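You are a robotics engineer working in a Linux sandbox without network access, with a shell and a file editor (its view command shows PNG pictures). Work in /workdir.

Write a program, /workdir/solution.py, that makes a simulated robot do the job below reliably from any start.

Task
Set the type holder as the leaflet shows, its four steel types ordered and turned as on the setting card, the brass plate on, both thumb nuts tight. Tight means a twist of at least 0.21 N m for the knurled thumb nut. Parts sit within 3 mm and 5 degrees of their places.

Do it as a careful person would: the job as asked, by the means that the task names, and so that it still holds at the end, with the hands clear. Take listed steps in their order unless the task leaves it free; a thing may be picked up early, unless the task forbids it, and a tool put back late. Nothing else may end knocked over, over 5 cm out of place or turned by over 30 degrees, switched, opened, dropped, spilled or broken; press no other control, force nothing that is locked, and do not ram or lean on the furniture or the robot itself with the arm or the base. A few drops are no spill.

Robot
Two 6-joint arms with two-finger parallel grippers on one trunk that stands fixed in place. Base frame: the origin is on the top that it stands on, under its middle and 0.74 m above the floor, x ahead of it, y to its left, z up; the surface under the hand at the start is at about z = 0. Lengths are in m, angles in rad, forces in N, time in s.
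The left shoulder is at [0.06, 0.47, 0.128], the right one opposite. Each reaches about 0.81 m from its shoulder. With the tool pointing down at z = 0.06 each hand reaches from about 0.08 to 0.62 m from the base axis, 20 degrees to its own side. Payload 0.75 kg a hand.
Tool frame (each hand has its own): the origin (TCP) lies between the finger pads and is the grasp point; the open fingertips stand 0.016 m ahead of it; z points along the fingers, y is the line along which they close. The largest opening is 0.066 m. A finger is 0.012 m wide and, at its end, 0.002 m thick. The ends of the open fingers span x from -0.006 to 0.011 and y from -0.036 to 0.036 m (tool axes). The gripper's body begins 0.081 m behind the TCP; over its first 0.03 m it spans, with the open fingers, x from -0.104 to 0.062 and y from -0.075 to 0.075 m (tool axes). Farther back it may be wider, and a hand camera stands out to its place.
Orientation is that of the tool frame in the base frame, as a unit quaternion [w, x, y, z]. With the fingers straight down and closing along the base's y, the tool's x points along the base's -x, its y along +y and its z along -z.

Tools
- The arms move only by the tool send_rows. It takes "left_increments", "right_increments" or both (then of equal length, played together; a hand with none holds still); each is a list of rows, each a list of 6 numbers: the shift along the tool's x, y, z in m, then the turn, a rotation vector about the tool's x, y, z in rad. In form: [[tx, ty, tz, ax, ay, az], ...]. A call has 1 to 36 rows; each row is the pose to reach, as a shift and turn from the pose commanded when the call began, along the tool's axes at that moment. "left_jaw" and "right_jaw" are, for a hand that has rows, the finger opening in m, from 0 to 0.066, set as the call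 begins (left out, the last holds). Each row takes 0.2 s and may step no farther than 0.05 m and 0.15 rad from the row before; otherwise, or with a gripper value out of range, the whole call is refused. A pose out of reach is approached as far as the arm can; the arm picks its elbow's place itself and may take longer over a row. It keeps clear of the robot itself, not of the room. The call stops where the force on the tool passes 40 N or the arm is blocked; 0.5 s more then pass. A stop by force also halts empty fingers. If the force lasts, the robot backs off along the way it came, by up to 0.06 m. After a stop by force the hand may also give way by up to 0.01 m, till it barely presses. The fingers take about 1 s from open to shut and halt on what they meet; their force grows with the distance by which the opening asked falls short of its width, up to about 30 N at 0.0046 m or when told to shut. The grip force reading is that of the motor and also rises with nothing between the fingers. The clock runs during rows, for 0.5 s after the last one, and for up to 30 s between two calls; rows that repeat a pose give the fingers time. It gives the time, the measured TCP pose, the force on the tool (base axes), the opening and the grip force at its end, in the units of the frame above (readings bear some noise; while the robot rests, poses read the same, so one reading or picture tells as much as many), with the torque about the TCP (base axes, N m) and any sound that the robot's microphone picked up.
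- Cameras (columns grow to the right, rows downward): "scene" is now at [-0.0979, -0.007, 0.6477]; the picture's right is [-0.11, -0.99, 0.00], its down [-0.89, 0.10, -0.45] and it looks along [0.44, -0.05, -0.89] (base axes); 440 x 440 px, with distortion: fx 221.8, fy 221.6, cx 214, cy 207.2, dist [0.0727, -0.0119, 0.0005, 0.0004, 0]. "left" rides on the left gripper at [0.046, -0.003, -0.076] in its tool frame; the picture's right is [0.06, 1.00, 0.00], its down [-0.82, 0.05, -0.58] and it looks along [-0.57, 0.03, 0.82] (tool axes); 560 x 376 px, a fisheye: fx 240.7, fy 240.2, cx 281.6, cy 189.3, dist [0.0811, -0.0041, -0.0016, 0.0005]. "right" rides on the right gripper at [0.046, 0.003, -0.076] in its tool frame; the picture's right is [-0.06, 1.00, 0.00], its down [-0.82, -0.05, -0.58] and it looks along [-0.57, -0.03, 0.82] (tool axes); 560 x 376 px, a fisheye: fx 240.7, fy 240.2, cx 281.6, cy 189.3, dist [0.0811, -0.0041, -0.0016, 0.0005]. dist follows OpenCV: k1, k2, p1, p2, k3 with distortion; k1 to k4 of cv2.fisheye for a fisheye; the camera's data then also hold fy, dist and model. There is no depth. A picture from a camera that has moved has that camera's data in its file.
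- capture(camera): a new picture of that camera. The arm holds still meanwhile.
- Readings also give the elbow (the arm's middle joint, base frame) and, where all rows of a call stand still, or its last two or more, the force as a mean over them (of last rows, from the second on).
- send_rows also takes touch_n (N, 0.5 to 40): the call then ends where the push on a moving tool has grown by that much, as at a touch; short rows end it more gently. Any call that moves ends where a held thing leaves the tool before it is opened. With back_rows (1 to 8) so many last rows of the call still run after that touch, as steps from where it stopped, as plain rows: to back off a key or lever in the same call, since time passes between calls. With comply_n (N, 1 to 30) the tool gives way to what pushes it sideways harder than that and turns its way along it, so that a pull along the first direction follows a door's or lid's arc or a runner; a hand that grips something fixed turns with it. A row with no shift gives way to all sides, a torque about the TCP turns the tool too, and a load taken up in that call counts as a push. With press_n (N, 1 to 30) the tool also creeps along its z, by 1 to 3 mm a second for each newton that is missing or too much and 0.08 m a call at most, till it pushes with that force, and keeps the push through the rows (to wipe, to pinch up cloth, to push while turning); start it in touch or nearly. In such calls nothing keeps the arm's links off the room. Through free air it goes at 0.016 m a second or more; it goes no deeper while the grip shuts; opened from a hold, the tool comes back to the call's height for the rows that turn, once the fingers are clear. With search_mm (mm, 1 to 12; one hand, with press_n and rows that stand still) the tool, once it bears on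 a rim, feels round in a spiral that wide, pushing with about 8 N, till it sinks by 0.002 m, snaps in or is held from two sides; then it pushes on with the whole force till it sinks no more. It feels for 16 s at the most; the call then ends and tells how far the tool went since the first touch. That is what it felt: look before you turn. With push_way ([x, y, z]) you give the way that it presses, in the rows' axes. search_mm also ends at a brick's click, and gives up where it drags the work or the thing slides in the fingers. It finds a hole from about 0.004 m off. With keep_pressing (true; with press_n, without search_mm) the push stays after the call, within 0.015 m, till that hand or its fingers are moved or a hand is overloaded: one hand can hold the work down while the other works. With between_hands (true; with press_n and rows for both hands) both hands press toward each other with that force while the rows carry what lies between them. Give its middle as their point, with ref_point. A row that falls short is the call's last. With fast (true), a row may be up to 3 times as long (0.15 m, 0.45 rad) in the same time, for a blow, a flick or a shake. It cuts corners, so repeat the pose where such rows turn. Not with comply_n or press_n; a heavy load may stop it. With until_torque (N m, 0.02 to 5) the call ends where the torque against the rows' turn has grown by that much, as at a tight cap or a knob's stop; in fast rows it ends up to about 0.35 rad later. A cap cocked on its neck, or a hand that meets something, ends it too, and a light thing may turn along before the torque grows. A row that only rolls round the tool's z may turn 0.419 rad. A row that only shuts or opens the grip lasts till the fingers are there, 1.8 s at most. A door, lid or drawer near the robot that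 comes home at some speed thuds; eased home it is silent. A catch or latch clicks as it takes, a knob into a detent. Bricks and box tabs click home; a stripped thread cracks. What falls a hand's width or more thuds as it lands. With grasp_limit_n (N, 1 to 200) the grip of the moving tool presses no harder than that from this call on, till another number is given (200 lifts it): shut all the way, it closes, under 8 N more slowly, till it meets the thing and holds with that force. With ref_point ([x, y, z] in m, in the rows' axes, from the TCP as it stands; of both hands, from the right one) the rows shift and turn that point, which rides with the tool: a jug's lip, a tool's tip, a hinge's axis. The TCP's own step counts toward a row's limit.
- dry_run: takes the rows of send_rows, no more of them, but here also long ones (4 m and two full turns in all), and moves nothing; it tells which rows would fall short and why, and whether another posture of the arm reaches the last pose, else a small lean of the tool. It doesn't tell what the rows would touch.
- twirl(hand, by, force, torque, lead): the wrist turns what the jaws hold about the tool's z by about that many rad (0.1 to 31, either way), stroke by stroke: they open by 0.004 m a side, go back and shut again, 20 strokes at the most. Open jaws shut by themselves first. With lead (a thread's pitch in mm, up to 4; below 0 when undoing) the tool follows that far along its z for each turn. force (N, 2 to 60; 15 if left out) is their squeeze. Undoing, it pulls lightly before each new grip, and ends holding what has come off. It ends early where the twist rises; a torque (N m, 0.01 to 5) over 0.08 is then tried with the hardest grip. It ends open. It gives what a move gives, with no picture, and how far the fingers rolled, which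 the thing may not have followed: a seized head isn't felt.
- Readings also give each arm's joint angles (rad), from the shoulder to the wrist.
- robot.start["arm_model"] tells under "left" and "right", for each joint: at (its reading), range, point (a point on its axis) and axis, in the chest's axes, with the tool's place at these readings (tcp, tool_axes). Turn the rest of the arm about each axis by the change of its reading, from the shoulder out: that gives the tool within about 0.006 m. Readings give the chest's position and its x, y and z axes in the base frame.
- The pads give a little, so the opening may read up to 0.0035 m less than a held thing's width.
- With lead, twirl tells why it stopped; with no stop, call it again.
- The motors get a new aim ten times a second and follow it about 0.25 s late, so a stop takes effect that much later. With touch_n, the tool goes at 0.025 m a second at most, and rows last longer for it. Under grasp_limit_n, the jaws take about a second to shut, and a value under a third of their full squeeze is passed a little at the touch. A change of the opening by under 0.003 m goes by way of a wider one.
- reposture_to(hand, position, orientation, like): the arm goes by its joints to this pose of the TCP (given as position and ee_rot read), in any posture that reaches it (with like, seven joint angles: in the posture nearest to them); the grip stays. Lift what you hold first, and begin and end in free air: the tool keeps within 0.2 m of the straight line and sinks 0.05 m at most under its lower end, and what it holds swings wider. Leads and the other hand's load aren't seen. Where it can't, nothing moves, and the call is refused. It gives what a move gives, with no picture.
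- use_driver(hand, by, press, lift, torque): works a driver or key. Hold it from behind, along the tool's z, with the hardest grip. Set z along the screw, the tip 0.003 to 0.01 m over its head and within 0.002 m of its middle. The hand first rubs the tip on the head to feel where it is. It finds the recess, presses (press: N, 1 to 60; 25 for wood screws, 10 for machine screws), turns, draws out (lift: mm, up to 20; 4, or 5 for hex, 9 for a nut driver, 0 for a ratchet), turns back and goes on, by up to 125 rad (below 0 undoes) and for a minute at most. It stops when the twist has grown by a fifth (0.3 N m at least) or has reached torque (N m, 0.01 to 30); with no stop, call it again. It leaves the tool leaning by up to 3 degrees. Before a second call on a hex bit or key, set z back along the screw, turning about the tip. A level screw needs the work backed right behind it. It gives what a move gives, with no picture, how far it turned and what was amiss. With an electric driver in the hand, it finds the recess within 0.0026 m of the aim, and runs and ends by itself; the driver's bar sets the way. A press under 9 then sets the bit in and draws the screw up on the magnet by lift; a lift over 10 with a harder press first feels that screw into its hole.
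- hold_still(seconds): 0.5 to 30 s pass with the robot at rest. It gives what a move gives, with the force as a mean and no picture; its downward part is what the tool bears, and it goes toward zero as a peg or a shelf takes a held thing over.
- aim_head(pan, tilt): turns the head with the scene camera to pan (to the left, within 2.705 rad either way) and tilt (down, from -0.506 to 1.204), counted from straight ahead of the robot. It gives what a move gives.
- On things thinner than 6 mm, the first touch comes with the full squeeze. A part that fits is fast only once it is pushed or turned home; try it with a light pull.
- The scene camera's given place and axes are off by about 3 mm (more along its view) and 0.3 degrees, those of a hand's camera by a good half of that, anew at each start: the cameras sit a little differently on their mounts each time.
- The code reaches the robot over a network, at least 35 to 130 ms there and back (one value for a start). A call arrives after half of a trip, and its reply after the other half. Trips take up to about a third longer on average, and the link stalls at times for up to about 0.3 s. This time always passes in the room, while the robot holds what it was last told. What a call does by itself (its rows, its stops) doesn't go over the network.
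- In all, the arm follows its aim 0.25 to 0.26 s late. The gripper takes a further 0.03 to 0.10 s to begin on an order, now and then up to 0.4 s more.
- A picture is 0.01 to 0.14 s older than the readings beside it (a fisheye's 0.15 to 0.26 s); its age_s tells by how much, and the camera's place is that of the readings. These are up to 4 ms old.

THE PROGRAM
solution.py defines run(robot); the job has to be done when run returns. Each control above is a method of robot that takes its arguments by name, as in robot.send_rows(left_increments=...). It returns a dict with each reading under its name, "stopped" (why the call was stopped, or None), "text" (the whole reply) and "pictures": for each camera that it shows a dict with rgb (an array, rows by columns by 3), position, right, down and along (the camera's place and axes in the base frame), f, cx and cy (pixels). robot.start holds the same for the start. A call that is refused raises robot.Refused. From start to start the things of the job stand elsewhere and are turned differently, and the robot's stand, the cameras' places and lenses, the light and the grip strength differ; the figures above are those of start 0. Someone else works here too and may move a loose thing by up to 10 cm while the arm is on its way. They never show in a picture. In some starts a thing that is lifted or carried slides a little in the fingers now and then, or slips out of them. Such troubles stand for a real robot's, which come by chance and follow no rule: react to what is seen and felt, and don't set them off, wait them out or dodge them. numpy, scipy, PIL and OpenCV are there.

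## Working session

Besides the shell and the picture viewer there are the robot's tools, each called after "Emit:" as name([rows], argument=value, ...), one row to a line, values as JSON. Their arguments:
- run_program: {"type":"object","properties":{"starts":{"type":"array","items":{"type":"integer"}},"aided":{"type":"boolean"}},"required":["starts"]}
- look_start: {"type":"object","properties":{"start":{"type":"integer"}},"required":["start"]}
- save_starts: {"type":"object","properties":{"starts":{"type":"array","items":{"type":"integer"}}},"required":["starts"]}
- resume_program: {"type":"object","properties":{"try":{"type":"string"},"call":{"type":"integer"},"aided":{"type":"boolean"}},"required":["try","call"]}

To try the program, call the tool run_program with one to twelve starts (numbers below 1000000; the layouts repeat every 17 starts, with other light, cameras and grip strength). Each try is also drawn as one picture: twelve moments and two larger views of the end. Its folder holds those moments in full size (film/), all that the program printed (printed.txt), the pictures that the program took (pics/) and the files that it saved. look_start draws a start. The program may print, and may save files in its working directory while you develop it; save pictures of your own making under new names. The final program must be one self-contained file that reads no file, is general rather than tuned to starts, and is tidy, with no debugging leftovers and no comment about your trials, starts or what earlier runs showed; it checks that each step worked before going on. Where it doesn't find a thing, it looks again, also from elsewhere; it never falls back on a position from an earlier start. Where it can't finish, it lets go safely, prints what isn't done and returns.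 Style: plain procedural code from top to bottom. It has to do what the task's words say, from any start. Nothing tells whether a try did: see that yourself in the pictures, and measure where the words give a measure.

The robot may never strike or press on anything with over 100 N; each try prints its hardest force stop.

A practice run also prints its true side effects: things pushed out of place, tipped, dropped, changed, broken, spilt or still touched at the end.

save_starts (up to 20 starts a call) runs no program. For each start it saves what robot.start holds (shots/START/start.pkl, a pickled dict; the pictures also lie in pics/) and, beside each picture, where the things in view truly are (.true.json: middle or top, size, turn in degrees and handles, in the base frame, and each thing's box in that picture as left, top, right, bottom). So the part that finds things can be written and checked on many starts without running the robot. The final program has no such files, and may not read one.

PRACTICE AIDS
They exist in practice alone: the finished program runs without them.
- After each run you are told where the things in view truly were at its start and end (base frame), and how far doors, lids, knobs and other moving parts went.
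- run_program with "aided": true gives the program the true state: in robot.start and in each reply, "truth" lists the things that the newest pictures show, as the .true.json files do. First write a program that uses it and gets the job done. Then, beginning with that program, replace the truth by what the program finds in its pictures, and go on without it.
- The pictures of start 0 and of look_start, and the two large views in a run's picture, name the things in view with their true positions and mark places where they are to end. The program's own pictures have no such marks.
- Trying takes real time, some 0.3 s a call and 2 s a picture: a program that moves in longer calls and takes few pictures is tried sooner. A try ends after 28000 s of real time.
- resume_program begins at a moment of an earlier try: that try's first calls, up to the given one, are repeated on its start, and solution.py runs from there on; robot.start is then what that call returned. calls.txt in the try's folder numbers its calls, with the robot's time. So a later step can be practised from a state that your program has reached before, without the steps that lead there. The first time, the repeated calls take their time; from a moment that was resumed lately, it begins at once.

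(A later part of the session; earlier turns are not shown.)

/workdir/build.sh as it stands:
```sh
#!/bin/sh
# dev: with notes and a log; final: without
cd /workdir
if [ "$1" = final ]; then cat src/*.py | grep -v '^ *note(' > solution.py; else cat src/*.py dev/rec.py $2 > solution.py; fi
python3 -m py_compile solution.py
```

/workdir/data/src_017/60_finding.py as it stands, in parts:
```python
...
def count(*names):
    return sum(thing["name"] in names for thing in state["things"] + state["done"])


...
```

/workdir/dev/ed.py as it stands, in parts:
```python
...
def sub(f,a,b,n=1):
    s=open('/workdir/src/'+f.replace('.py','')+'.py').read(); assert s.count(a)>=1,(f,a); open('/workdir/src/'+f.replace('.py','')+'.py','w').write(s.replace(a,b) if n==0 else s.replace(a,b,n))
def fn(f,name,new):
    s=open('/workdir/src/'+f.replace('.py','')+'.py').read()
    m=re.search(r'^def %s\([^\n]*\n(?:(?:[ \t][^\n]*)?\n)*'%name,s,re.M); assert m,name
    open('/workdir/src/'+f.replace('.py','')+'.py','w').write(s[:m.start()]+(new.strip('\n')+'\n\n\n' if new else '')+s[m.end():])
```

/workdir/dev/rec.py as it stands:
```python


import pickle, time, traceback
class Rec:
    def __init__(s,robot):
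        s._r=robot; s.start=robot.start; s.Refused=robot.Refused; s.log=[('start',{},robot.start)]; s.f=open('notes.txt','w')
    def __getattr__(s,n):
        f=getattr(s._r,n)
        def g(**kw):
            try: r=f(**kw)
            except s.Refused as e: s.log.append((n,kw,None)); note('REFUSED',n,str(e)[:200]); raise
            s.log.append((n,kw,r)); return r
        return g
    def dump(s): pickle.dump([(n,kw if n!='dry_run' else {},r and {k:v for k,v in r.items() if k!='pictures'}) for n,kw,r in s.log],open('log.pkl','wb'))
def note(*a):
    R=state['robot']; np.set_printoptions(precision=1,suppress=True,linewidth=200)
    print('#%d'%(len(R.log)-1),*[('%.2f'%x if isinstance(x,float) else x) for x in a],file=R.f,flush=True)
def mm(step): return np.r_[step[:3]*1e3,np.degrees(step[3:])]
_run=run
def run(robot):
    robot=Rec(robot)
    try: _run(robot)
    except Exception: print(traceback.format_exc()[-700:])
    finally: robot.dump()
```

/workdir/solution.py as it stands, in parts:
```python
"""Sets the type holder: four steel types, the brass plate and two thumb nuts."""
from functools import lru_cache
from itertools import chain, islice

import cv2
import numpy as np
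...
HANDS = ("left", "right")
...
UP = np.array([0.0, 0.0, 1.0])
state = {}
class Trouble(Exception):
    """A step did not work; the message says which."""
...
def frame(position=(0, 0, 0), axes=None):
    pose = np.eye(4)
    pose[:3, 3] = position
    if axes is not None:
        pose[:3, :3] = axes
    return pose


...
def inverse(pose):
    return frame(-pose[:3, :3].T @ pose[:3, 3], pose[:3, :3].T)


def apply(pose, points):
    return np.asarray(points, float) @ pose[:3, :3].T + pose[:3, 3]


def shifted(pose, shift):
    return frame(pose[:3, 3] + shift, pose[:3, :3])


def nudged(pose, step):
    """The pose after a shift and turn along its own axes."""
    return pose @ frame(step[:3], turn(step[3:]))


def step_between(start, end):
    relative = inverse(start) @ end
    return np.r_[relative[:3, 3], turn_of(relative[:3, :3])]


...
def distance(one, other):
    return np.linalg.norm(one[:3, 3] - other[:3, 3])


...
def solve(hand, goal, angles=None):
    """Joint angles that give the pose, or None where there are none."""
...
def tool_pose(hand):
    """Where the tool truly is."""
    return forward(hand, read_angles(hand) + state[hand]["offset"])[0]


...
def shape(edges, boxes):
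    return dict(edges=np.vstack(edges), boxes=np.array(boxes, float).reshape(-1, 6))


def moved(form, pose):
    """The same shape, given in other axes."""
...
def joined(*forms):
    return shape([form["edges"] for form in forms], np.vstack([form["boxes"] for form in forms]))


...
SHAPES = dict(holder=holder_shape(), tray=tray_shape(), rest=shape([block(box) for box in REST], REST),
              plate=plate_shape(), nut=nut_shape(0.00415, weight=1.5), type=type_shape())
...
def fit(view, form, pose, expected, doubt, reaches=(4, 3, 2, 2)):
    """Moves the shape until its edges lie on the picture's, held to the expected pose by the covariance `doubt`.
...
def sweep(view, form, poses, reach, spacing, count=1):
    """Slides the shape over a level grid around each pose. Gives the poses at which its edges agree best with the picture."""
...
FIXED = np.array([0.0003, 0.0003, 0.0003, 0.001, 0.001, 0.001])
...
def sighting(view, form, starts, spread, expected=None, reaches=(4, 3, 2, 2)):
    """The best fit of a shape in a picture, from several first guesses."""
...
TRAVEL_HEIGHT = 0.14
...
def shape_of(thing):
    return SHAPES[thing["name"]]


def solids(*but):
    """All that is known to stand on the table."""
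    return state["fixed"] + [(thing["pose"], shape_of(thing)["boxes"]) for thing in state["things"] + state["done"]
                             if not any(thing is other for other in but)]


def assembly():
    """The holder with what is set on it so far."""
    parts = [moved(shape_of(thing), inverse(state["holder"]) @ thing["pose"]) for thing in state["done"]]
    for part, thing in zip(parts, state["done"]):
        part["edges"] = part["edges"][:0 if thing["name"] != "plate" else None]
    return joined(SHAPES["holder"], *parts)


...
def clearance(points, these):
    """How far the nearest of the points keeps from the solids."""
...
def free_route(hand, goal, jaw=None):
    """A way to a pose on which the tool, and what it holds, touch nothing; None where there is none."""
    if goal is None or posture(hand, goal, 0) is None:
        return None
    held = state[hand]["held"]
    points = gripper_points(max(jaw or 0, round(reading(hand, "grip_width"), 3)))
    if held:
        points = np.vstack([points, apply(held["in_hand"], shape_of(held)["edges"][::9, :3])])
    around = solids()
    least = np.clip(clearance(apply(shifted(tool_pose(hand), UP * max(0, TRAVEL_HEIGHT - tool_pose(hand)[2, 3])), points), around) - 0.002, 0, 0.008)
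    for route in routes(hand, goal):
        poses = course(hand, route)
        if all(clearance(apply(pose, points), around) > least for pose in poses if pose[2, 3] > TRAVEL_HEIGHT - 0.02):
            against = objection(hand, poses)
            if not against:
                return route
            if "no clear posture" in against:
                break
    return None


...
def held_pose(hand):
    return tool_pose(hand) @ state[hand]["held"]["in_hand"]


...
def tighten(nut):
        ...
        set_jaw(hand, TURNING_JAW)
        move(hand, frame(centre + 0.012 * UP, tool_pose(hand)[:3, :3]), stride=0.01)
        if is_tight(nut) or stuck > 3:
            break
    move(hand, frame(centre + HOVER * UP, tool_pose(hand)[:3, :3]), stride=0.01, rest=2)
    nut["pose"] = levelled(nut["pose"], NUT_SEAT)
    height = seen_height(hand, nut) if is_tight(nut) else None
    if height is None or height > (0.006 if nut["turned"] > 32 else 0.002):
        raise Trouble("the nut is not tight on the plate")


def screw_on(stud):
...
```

View /workdir/runs/036_start132/film.png

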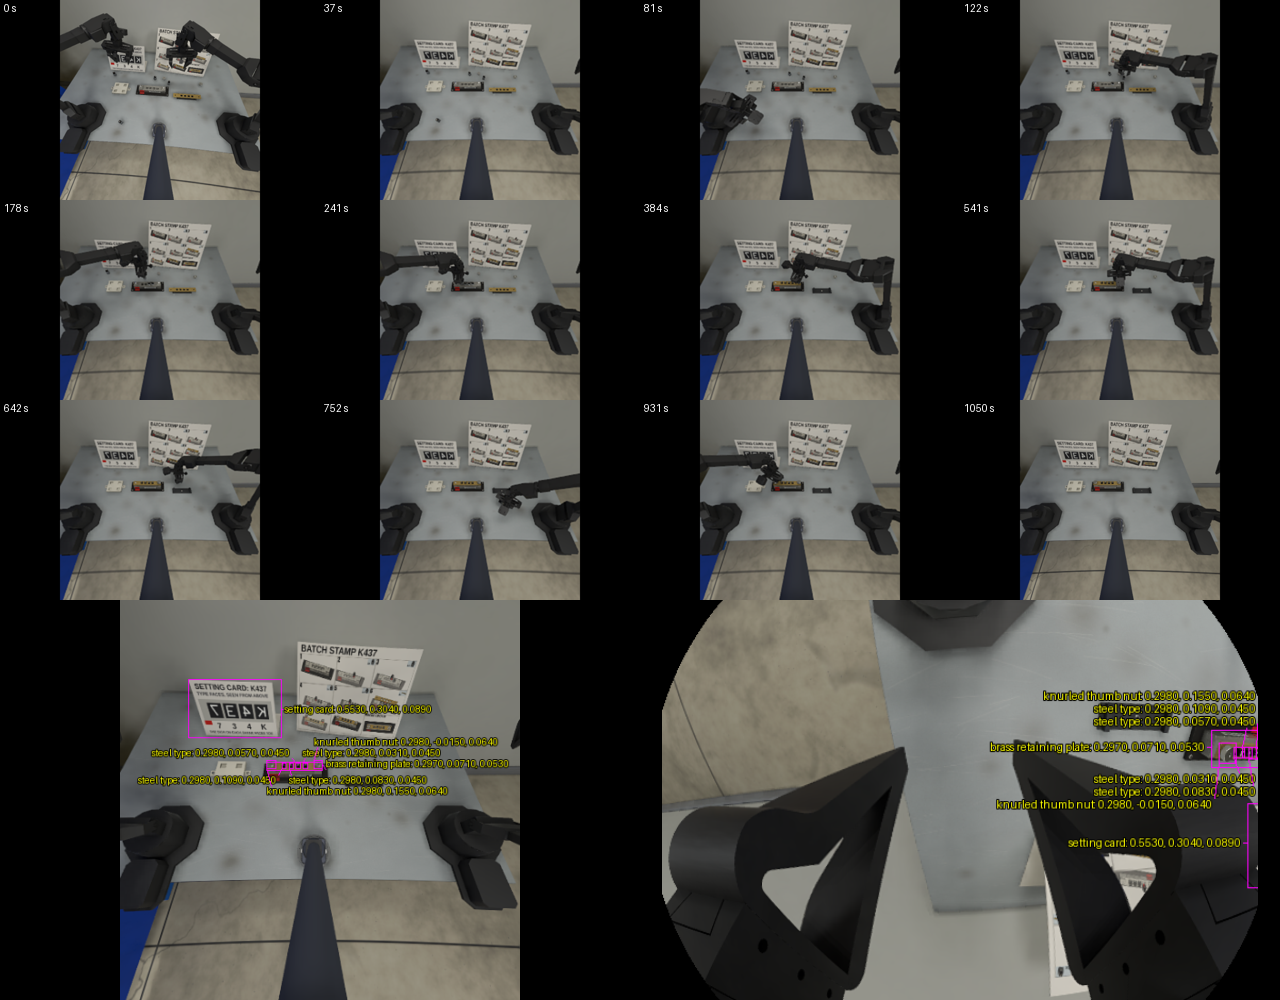

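```bash
cd /workdir && sed -n '/#2[89][0-9]/,/#33[0-9]/p' runs/036_start136/notes.txt | cut -c1-220 | head -50; du -sh runs; df -h /workdir | tail -1
```

```text
#289 take fallen right direct 0.07 lean 0.65 [151.3 -60.7   0. ] [156.4 216.4  20. ] 18.00
#293 locate fallen [-1.7  2.5 -1.6 -0.1 -0.8  0.8] 0.61
#297 locate fallen [ 1.  -0.5 -3.4  0.2  0.1 -0.7] 0.61
#299 shut fallen right [-1.1 -0.6 -0.7  0.1 -0.1  0.1] 16.90 33.00
#301 in hand [ 1.8 -0.  -0.5 -0.   1.6 -0.1] 0.66 width 16.90
#306 in hand [-0.7  0.  -0.5  0.   0.1  0.2] 0.72 width 16.90
#308 press 2 {} None [] [0.5, -0.5, 2.3]
#309 put down [15.2 -9.2 -9.1 -1.1 -0.7 -0.4]
#309 TROUBLE something lies where the fallen is to be put down
#316 in hand [ 0.7 -0.   0.   0.  -0.2  0. ] 0.63 width 16.90
#318 press 2 {} None [] [0.4, 1.6, 4.0]
#318 put down [-0.2  0.3 -0.2  0.1  0.3 -0.2]
#348 take fallen right direct 0.50 lean 0.65 [149.1 -64.5   0. ] [ 360. -201.   20.] 18.00
#352 locate fallen [-3.1 -0.5  0.6  0.3 -0.2  0.4] 0.58
#356 locate fallen [ 1.2  0.3 -2.2 -0.1 -0.3 -0.4] 0.54
#357 shut fallen right [ 0.5  0.1  1.   0.2  0.4 -0.3] 17.10 32.80
#359 in hand [ 3.5 -0.2  0.5 -0.1 -7.1  0.2] 0.65 width 17.10
#364 in hand [-0.6  0.1 -0.3 -0.   2.9 -0.1] 0.74 width 17.10
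#366 press 2 {} None [] [-0.2, -1.1, 5.0]
#366 put down [ 1.8 -1.  -1.1 -0.4 -0.1 -0. ]
#373 examine [ 360.9 -208.8    0. ] 7 0.69 7 0.95
#384 take 7 right direct 0.60 lean 0.00 [ 362.6 -216.4    0. ] [258.7  10.4  24. ] 18.00
#388 locate 7 [ 1.1  0.6  0.  -0.  -0.  -0.6] 0.80
#392 locate 7 [ 0.1  0.6 -0.5 -0.1 -0.1 -0.3] 0.72
#393 shut 7 right [ 0.1  0.7 -0.  -0.5  0.1 -0.3] 16.80 33.00
#395 in hand [ 0.2  1.9  0.3  0.3 -0.3  0.1] 0.72 width 16.80
#400 in hand [-0.1 -0.2 -0.9 -1.4  0.1  0. ] 0.62 width 16.80
#400 holder [-0.5 -6.6 -0.2 -0.7  0.2  0.1] 0.64
#404 in hand [ 0.3  0.3 -0.9 -0.3 -0.2  0.1] 0.57 width 16.80
#404 holder [ 0.1 -0.  -0.1 -0.   0.1 -0.1] 0.64
#404 off [ 0.5 -0.2 22.4 -0.4 -0.5  0.1]
#406 settled [-0.  -0.2 19.4  0.   0.2  0.1]
#407 lowered [ 0.5  1.9 14.2  0.5 -0.2  0.5] [1.7, -0.2, 3.1]
#408 press 6 {'search_mm': 4} None ['the right tool went since the first touch: [0.0004, 0.0007, -0.0005]'] [2.4, 4.4, 7.0]
#408 after [-0.4  3.5 -1.3  0.1 -0.3 -1.4] [2.4, 4.4, 7.0]
#409 in hand [0.1 0.2 0.3 0.2 0.  0. ] 0.56 width 16.80
#409 holder [-0.3  0.6 -0.1  0.1 -0.  -0. ] 0.61
#409 seen after [-0.   3.2 -0.9  0.3 -0.2 -1.4]
#412 holder [ 0.2 -0.3  0.2  0.   0.  -0. ] 0.65
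#412 seated 7 [-0.3  0.2  0.8  0.   0.1 -0.5] 0.62
#423 take plate right direct 0.39 lean 0.00 [ 223.  -291.3   14. ] [258.8 -28.6  50. ] 32.00
#428 locate plate [ 3.7  4.7  4.   0.3 -0.6  0.4] 0.83
#432 locate plate [ 0.3  0.8 -0.7 -0.1  0.1 -0. ] 0.73
#433 shut plate right [ 0.6  1.  -0.5 -0.1  0.   0.2] 31.90 33.10
#435 in hand [ 0.1  1.9 -0.2 -0.2  0.   0. ] 0.64 width 31.90
#440 in hand [ 0.  -0.6 -2.3 -0.3  0.  -0. ] 0.61 width 31.90
#440 holder [-1.5 -1.2 -3.8 -0.4  0.3  0. ] 0.71
#443 in hand [-0.   0.3  0.  -0.1 -0.  -0. ] 0.59 width 31.90
#443 holder [ 0.1  0.4 -0.1  0.  -0.1 -0. ] 0.67
#443 off [-0.2 -0.3 27.7 -0.5  0.1 -0.4]
2.0G	runs
/dev/vda        252G  3.5G   78G   5% /
```

```bash
cd /workdir && ls runs/036_start125/film runs/036_start125/pics | head -40; ls v data shots | head -80; python3 - <<'E'
import cv2,numpy as np,glob
ims=[]
for n in range(125,137):
    im=cv2.imread(f'runs/036_start{n}/film.png')[600:1000,120:520]
    im=cv2.imread(sorted(glob.glob(f'runs/036_start{n}/film/*'))[10])
    ims.append(cv2.resize(im[20:240,40:420],None,fx=1.3,fy=1.3,interpolation=cv2.INTER_CUBIC))
cv2.imwrite('v/a.png',np.vstack([np.hstack(ims[i:i+3]) for i in range(0,12,3)]))
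E
```

```text
runs/036_start125/film:
00_0s.png
01_34s.png
02_56s.png
03_101s.png
04_134s.png
05_197s.png
06_256s.png
07_378s.png
08_491s.png
09_682s.png
10_802s.png
11_928s.png

runs/036_start125/pics:
000_left.json
000_left.png
000_right.json
000_right.png
000_scene.json
000_scene.png
008_scene.json
008_scene.png
012_right.json
012_right.png
018_left.json
018_left.png
023_left.json
023_left.png
027_left.json
027_left.png
032_left.json
032_left.png
036_left.json
036_left.png
043_right.json
043_right.png
047_scene.json
047_scene.png
050_left.json
data:
body.pkl
drop0.pkl
drop1.pkl
drop2.pkl
drop3.pkl
drop4.pkl
drop5.pkl
dropplate0.pkl
dropplate1.pkl
dropplate10.pkl
dropplate3.pkl
dropplate4.pkl
dropplate5.pkl
dropplate8.pkl
nuts_low.pkl
over107.pkl
src_017
src_018
src_019
src_023
src_027
src_031
src_034
state122.pkl
state42.pkl

shots:
0
1
10
11
12
13
14
15
16
2
3
4
5
6
7
8
9

v:
a.png
a.py
b.png
c.png
glyphs.npy
holder.pkl
k0.npy
k10.npy
k2.npy
k3.npy
m0.png
m1.png
m2.png
o.npy
obl.pkl
s0.png
```

View /workdir/v/a.png

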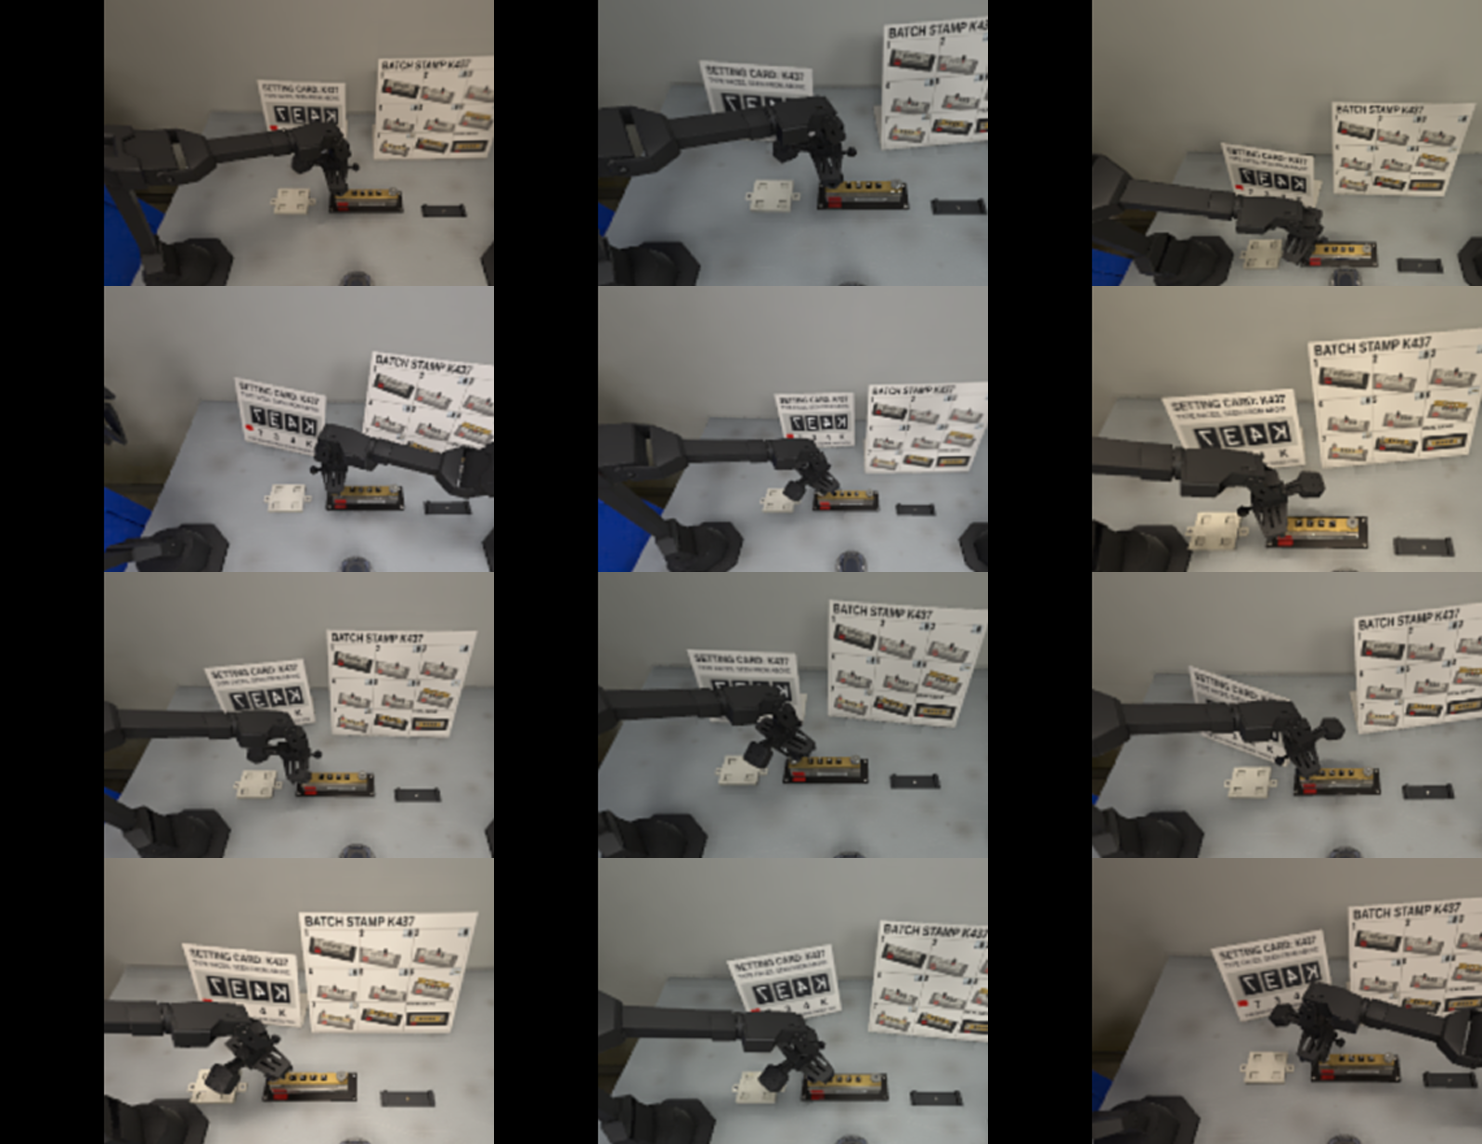

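```bash
cd /workdir && python3 - <<'E'
import cv2,numpy as np,glob
fs=sorted(glob.glob('runs/036_start133/film/*'))
ims=[cv2.resize(cv2.imread(fs[i])[20:260,100:440],None,fx=1.4,fy=1.4,interpolation=cv2.INTER_CUBIC) for i in (0,1,5,8,10,11)]
cv2.imwrite('v/a.png',np.vstack([np.hstack(ims[i:i+3]) for i in range(0,6,3)]))
E
head -20 runs/036_start133/notes.txt | cut -c1-200
```

```text
#0 mount left [ 0.5 -0.1 -0.1] 0.91
#0 mount right [-1.9  0.6  0.8] 0.98
#8 mount right [-1.9  0.6  0.7] 0.98
#8 calibrate right [-3.4  7.7  0.3  1.4  0.   2. ] 0.79
#13 mount left [ 0.7 -0.1 -0.5] 0.95
#13 calibrate left [13.2 11.9 -8.7  3.8 -4.  -5.1] 0.80
#13 spot [130.5 236.2   0. ] type 0.73 True
#17 examine [130.5 236.2   0. ] 3 0.63 3 0.92
#17 spot [ 12.2 265.1   0. ] type 0.77 True
#21 examine [ 12.2 265.1   0. ] K 0.71 K 0.92
#21 spot [ 377.5 -103.8    0. ] type 0.81 True
#27 examine [ 377.5 -103.8    0. ] 4 0.52 4 0.93
#27 spot [163.1 175.8  -0. ] type 0.83 True
#33 examine [163.1 175.8  -0. ] 7 0.67 7 0.96
#33 spot [  48.8 -183.1   -0. ] nut 0.76 True
#39 examine [  48.8 -183.1   -0. ] nut 0.60 3 0.66
#39 spot [ 377.5 -103.8    0. ] type 0.81 False
#39 spot [369.1  14.1   0. ] fallen 0.40 True
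#39 spot [416.9 144.6  -0. ] fallen 0.49 True
#43 examine [416.9 144.6  -0. ] fallen 0.20 7 0.73
```

View /workdir/v/a.png

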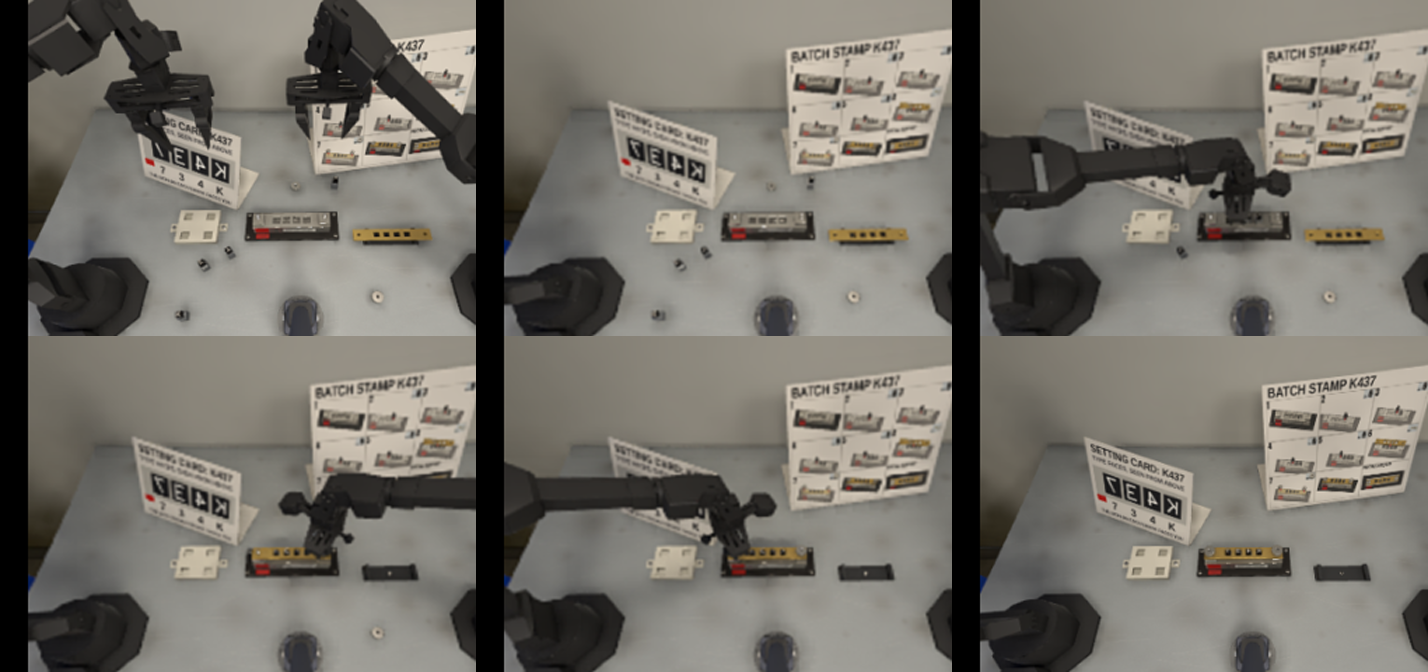

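```bash
cd /workdir && awk 'length>140{print FILENAME":"FNR": "$0}' solution.py
```

```text
solution.py:816:         for x, y in ((front, 0), (front, 0.5 * thick), ((front + back) / 2, 0), ((front + back) / 2, 0.8 * thick), (back, 0), (back, thick)):
solution.py:930:     least = np.clip(clearance(apply(shifted(tool_pose(hand), UP * max(0, TRAVEL_HEIGHT - tool_pose(hand)[2, 3])), points), around) - 0.002, 0, 0.008)
solution.py:1041:         seen = sighting(view, SHAPES["holder"], sweep(view, SHAPES["holder"], guesses, 0.036, 0.003, 4), FIXED, holder, (12, 8, 6, 4, 3, 2, 2))
solution.py:1392:         fits = [fit(own, form, nudged(before, slack @ (x, 0, z, 0, tilt, 0)), before, slack @ slack.T, (6, 4, 3, 2, 2)) for x, z, tilt in steps]
solution.py:1393:         pose, score, _ = max(fits, key=lambda result: result[1] - caution * np.sum(np.linalg.solve(slack, step_between(before, result[0])) ** 2))
solution.py:1567:     hiding = [(thing["pose"], shape_of(thing)["boxes"]) for thing in others] + ([(held_pose(hand), shape_of(held)["boxes"])] if held else [])
solution.py:1619:     around = joined(SHAPES["holder"], *[moved(shape_of(other), inverse(state["holder"]) @ other["pose"]) for other in state["done"] if other is not thing])
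solution.py:1620:     form = shape([own["edges"]], np.vstack([own["boxes"], moved(around, inverse(pose) @ state["holder"])["boxes"]]) if thing["name"] != "nut" else own["boxes"])
solution.py:1706:     for hand in sorted(HANDS, key=lambda hand: 10 * used.count(hand) + 20 * distance(tool_pose(hand), frame(centre)) - min(len(room[hand]), 24)):
```

```bash
cd /workdir && python3 - <<'E'
exec(open('/workdir/dev/ed.py').read())
print(open('/workdir/dev/ed.py').read())
E
```

```text
import re
def sub(f,a,b,n=1):
    s=open('/workdir/src/'+f.replace('.py','')+'.py').read(); assert s.count(a)>=1,(f,a); open('/workdir/src/'+f.replace('.py','')+'.py','w').write(s.replace(a,b) if n==0 else s.replace(a,b,n))
def fn(f,name,new):
    s=open('/workdir/src/'+f.replace('.py','')+'.py').read()
    m=re.search(r'^def %s\([^\n]*\n(?:(?:[ \t][^\n]*)?\n)*'%name,s,re.M); assert m,name
    open('/workdir/src/'+f.replace('.py','')+'.py','w').write(s[:m.start()]+(new.strip('\n')+'\n\n\n' if new else '')+s[m.end():])
```

```bash
cd /workdir && python3 - <<'E'
exec(open('/workdir/dev/ed.py').read())
sub('50_room','''        for x, y in ((front, 0), (front, 0.5 * thick), ((front + back) / 2, 0), ((front + back) / 2, 0.8 * thick), (back, 0), (back, thick)):
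''','''        middle = (front + back) / 2
        for x, y in ((front, 0), (front, 0.5 * thick), (middle, 0), (middle, 0.8 * thick), (back, 0), (back, thick)):
''')
sub('50_room','''    around = solids()
    least = np.clip(clearance(apply(shifted(tool_pose(hand), UP * max(0, TRAVEL_HEIGHT - tool_pose(hand)[2, 3])), points), around) - 0.002, 0, 0.008)
''','''    around, here = solids(), tool_pose(hand)
    least = np.clip(clearance(apply(shifted(here, UP * max(0, TRAVEL_HEIGHT - here[2, 3])), points), around) - 0.002, 0, 0.008)
''')
sub('60_finding','''        seen = sighting(view, SHAPES["holder"], sweep(view, SHAPES["holder"], guesses, 0.036, 0.003, 4), FIXED, holder, (12, 8, 6, 4, 3, 2, 2))
''','''        starts = sweep(view, SHAPES["holder"], guesses, 0.036, 0.003, 4)
        seen = sighting(view, SHAPES["holder"], starts, FIXED, holder, (12, 8, 6, 4, 3, 2, 2))
''')
sub('70_handling','''        fits = [fit(own, form, nudged(before, slack @ (x, 0, z, 0, tilt, 0)), before, slack @ slack.T, (6, 4, 3, 2, 2)) for x, z, tilt in steps]
        pose, score, _ = max(fits, key=lambda result: result[1] - caution * np.sum(np.linalg.solve(slack, step_between(before, result[0])) ** 2))
''','''        starts = [nudged(before, slack @ (x, 0, z, 0, tilt, 0)) for x, z, tilt in steps]
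        fits = [fit(own, form, start, before, slack @ slack.T, (6, 4, 3, 2, 2)) for start in starts]
        merits = [score - caution * np.sum(np.linalg.solve(slack, step_between(before, pose)) ** 2) for pose, score, _ in fits]
        pose, score, _ = fits[np.argmax(merits)]
''')
sub('80_job','''    hiding = [(thing["pose"], shape_of(thing)["boxes"]) for thing in others] + ([(held_pose(hand), shape_of(held)["boxes"])] if held else [])
''','''    hiding = [(thing["pose"], shape_of(thing)["boxes"]) for thing in others]
    if held:
        hiding.append((held_pose(hand), shape_of(held)["boxes"]))
''')
sub('80_job','''    around = joined(SHAPES["holder"], *[moved(shape_of(other), inverse(state["holder"]) @ other["pose"]) for other in state["done"] if other is not thing])
    form = shape([own["edges"]], np.vstack([own["boxes"], moved(around, inverse(pose) @ state["holder"])["boxes"]]) if thing["name"] != "nut" else own["boxes"])
''','''    around = moved(assembly(thing), inverse(pose) @ state["holder"])
    form = own if thing["name"] == "nut" else shape([own["edges"]], np.vstack([own["boxes"], around["boxes"]]))
''')
fn('50_room','assembly','''def assembly(but=None):
    """The holder with what is set on it so far."""
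    things = [thing for thing in state["done"] if thing is not but]
    parts = [moved(shape_of(thing), inverse(state["holder"]) @ thing["pose"]) for thing in things]
    for part, thing in zip(parts, things):
        part["edges"] = part["edges"][:0 if thing["name"] != "plate" else None]
    return joined(SHAPES["holder"], *parts)
''')
sub('80_job','''    for hand in sorted(HANDS, key=lambda hand: 10 * used.count(hand) + 20 * distance(tool_pose(hand), frame(centre)) - min(len(room[hand]), 24)):
''','''    cost = {hand: 10 * used.count(hand) + 20 * distance(tool_pose(hand), frame(centre)) - min(len(room[hand]), 24) for hand in HANDS}
    for hand in sorted(HANDS, key=cost.get):
''')
sub('80_job','''        raise Trouble("the nut is not tight on the plate")
''','''        raise Trouble("the nut is not tight on the plate")
    print("The nut is tight: it bore %.2f N m." % max(nut["twists"]))
''')
sub('00_head','''"""Sets the type holder: four steel types, the brass plate and two thumb nuts."""''','''"""Sets the type holder: four steel types, the brass plate and two thumb nuts.

Things are found by fitting the edges of their shapes to the pictures. The sights of the hands' cameras also correct
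the arms' joint readings. Each step is checked by sight or by feel, and is begun anew where it has gone wrong.
"""''')
E
./build.sh final && awk 'length>140' solution.py; rm -rf data/src_037; cp -r src data/src_037
```

```text
(no output)
```

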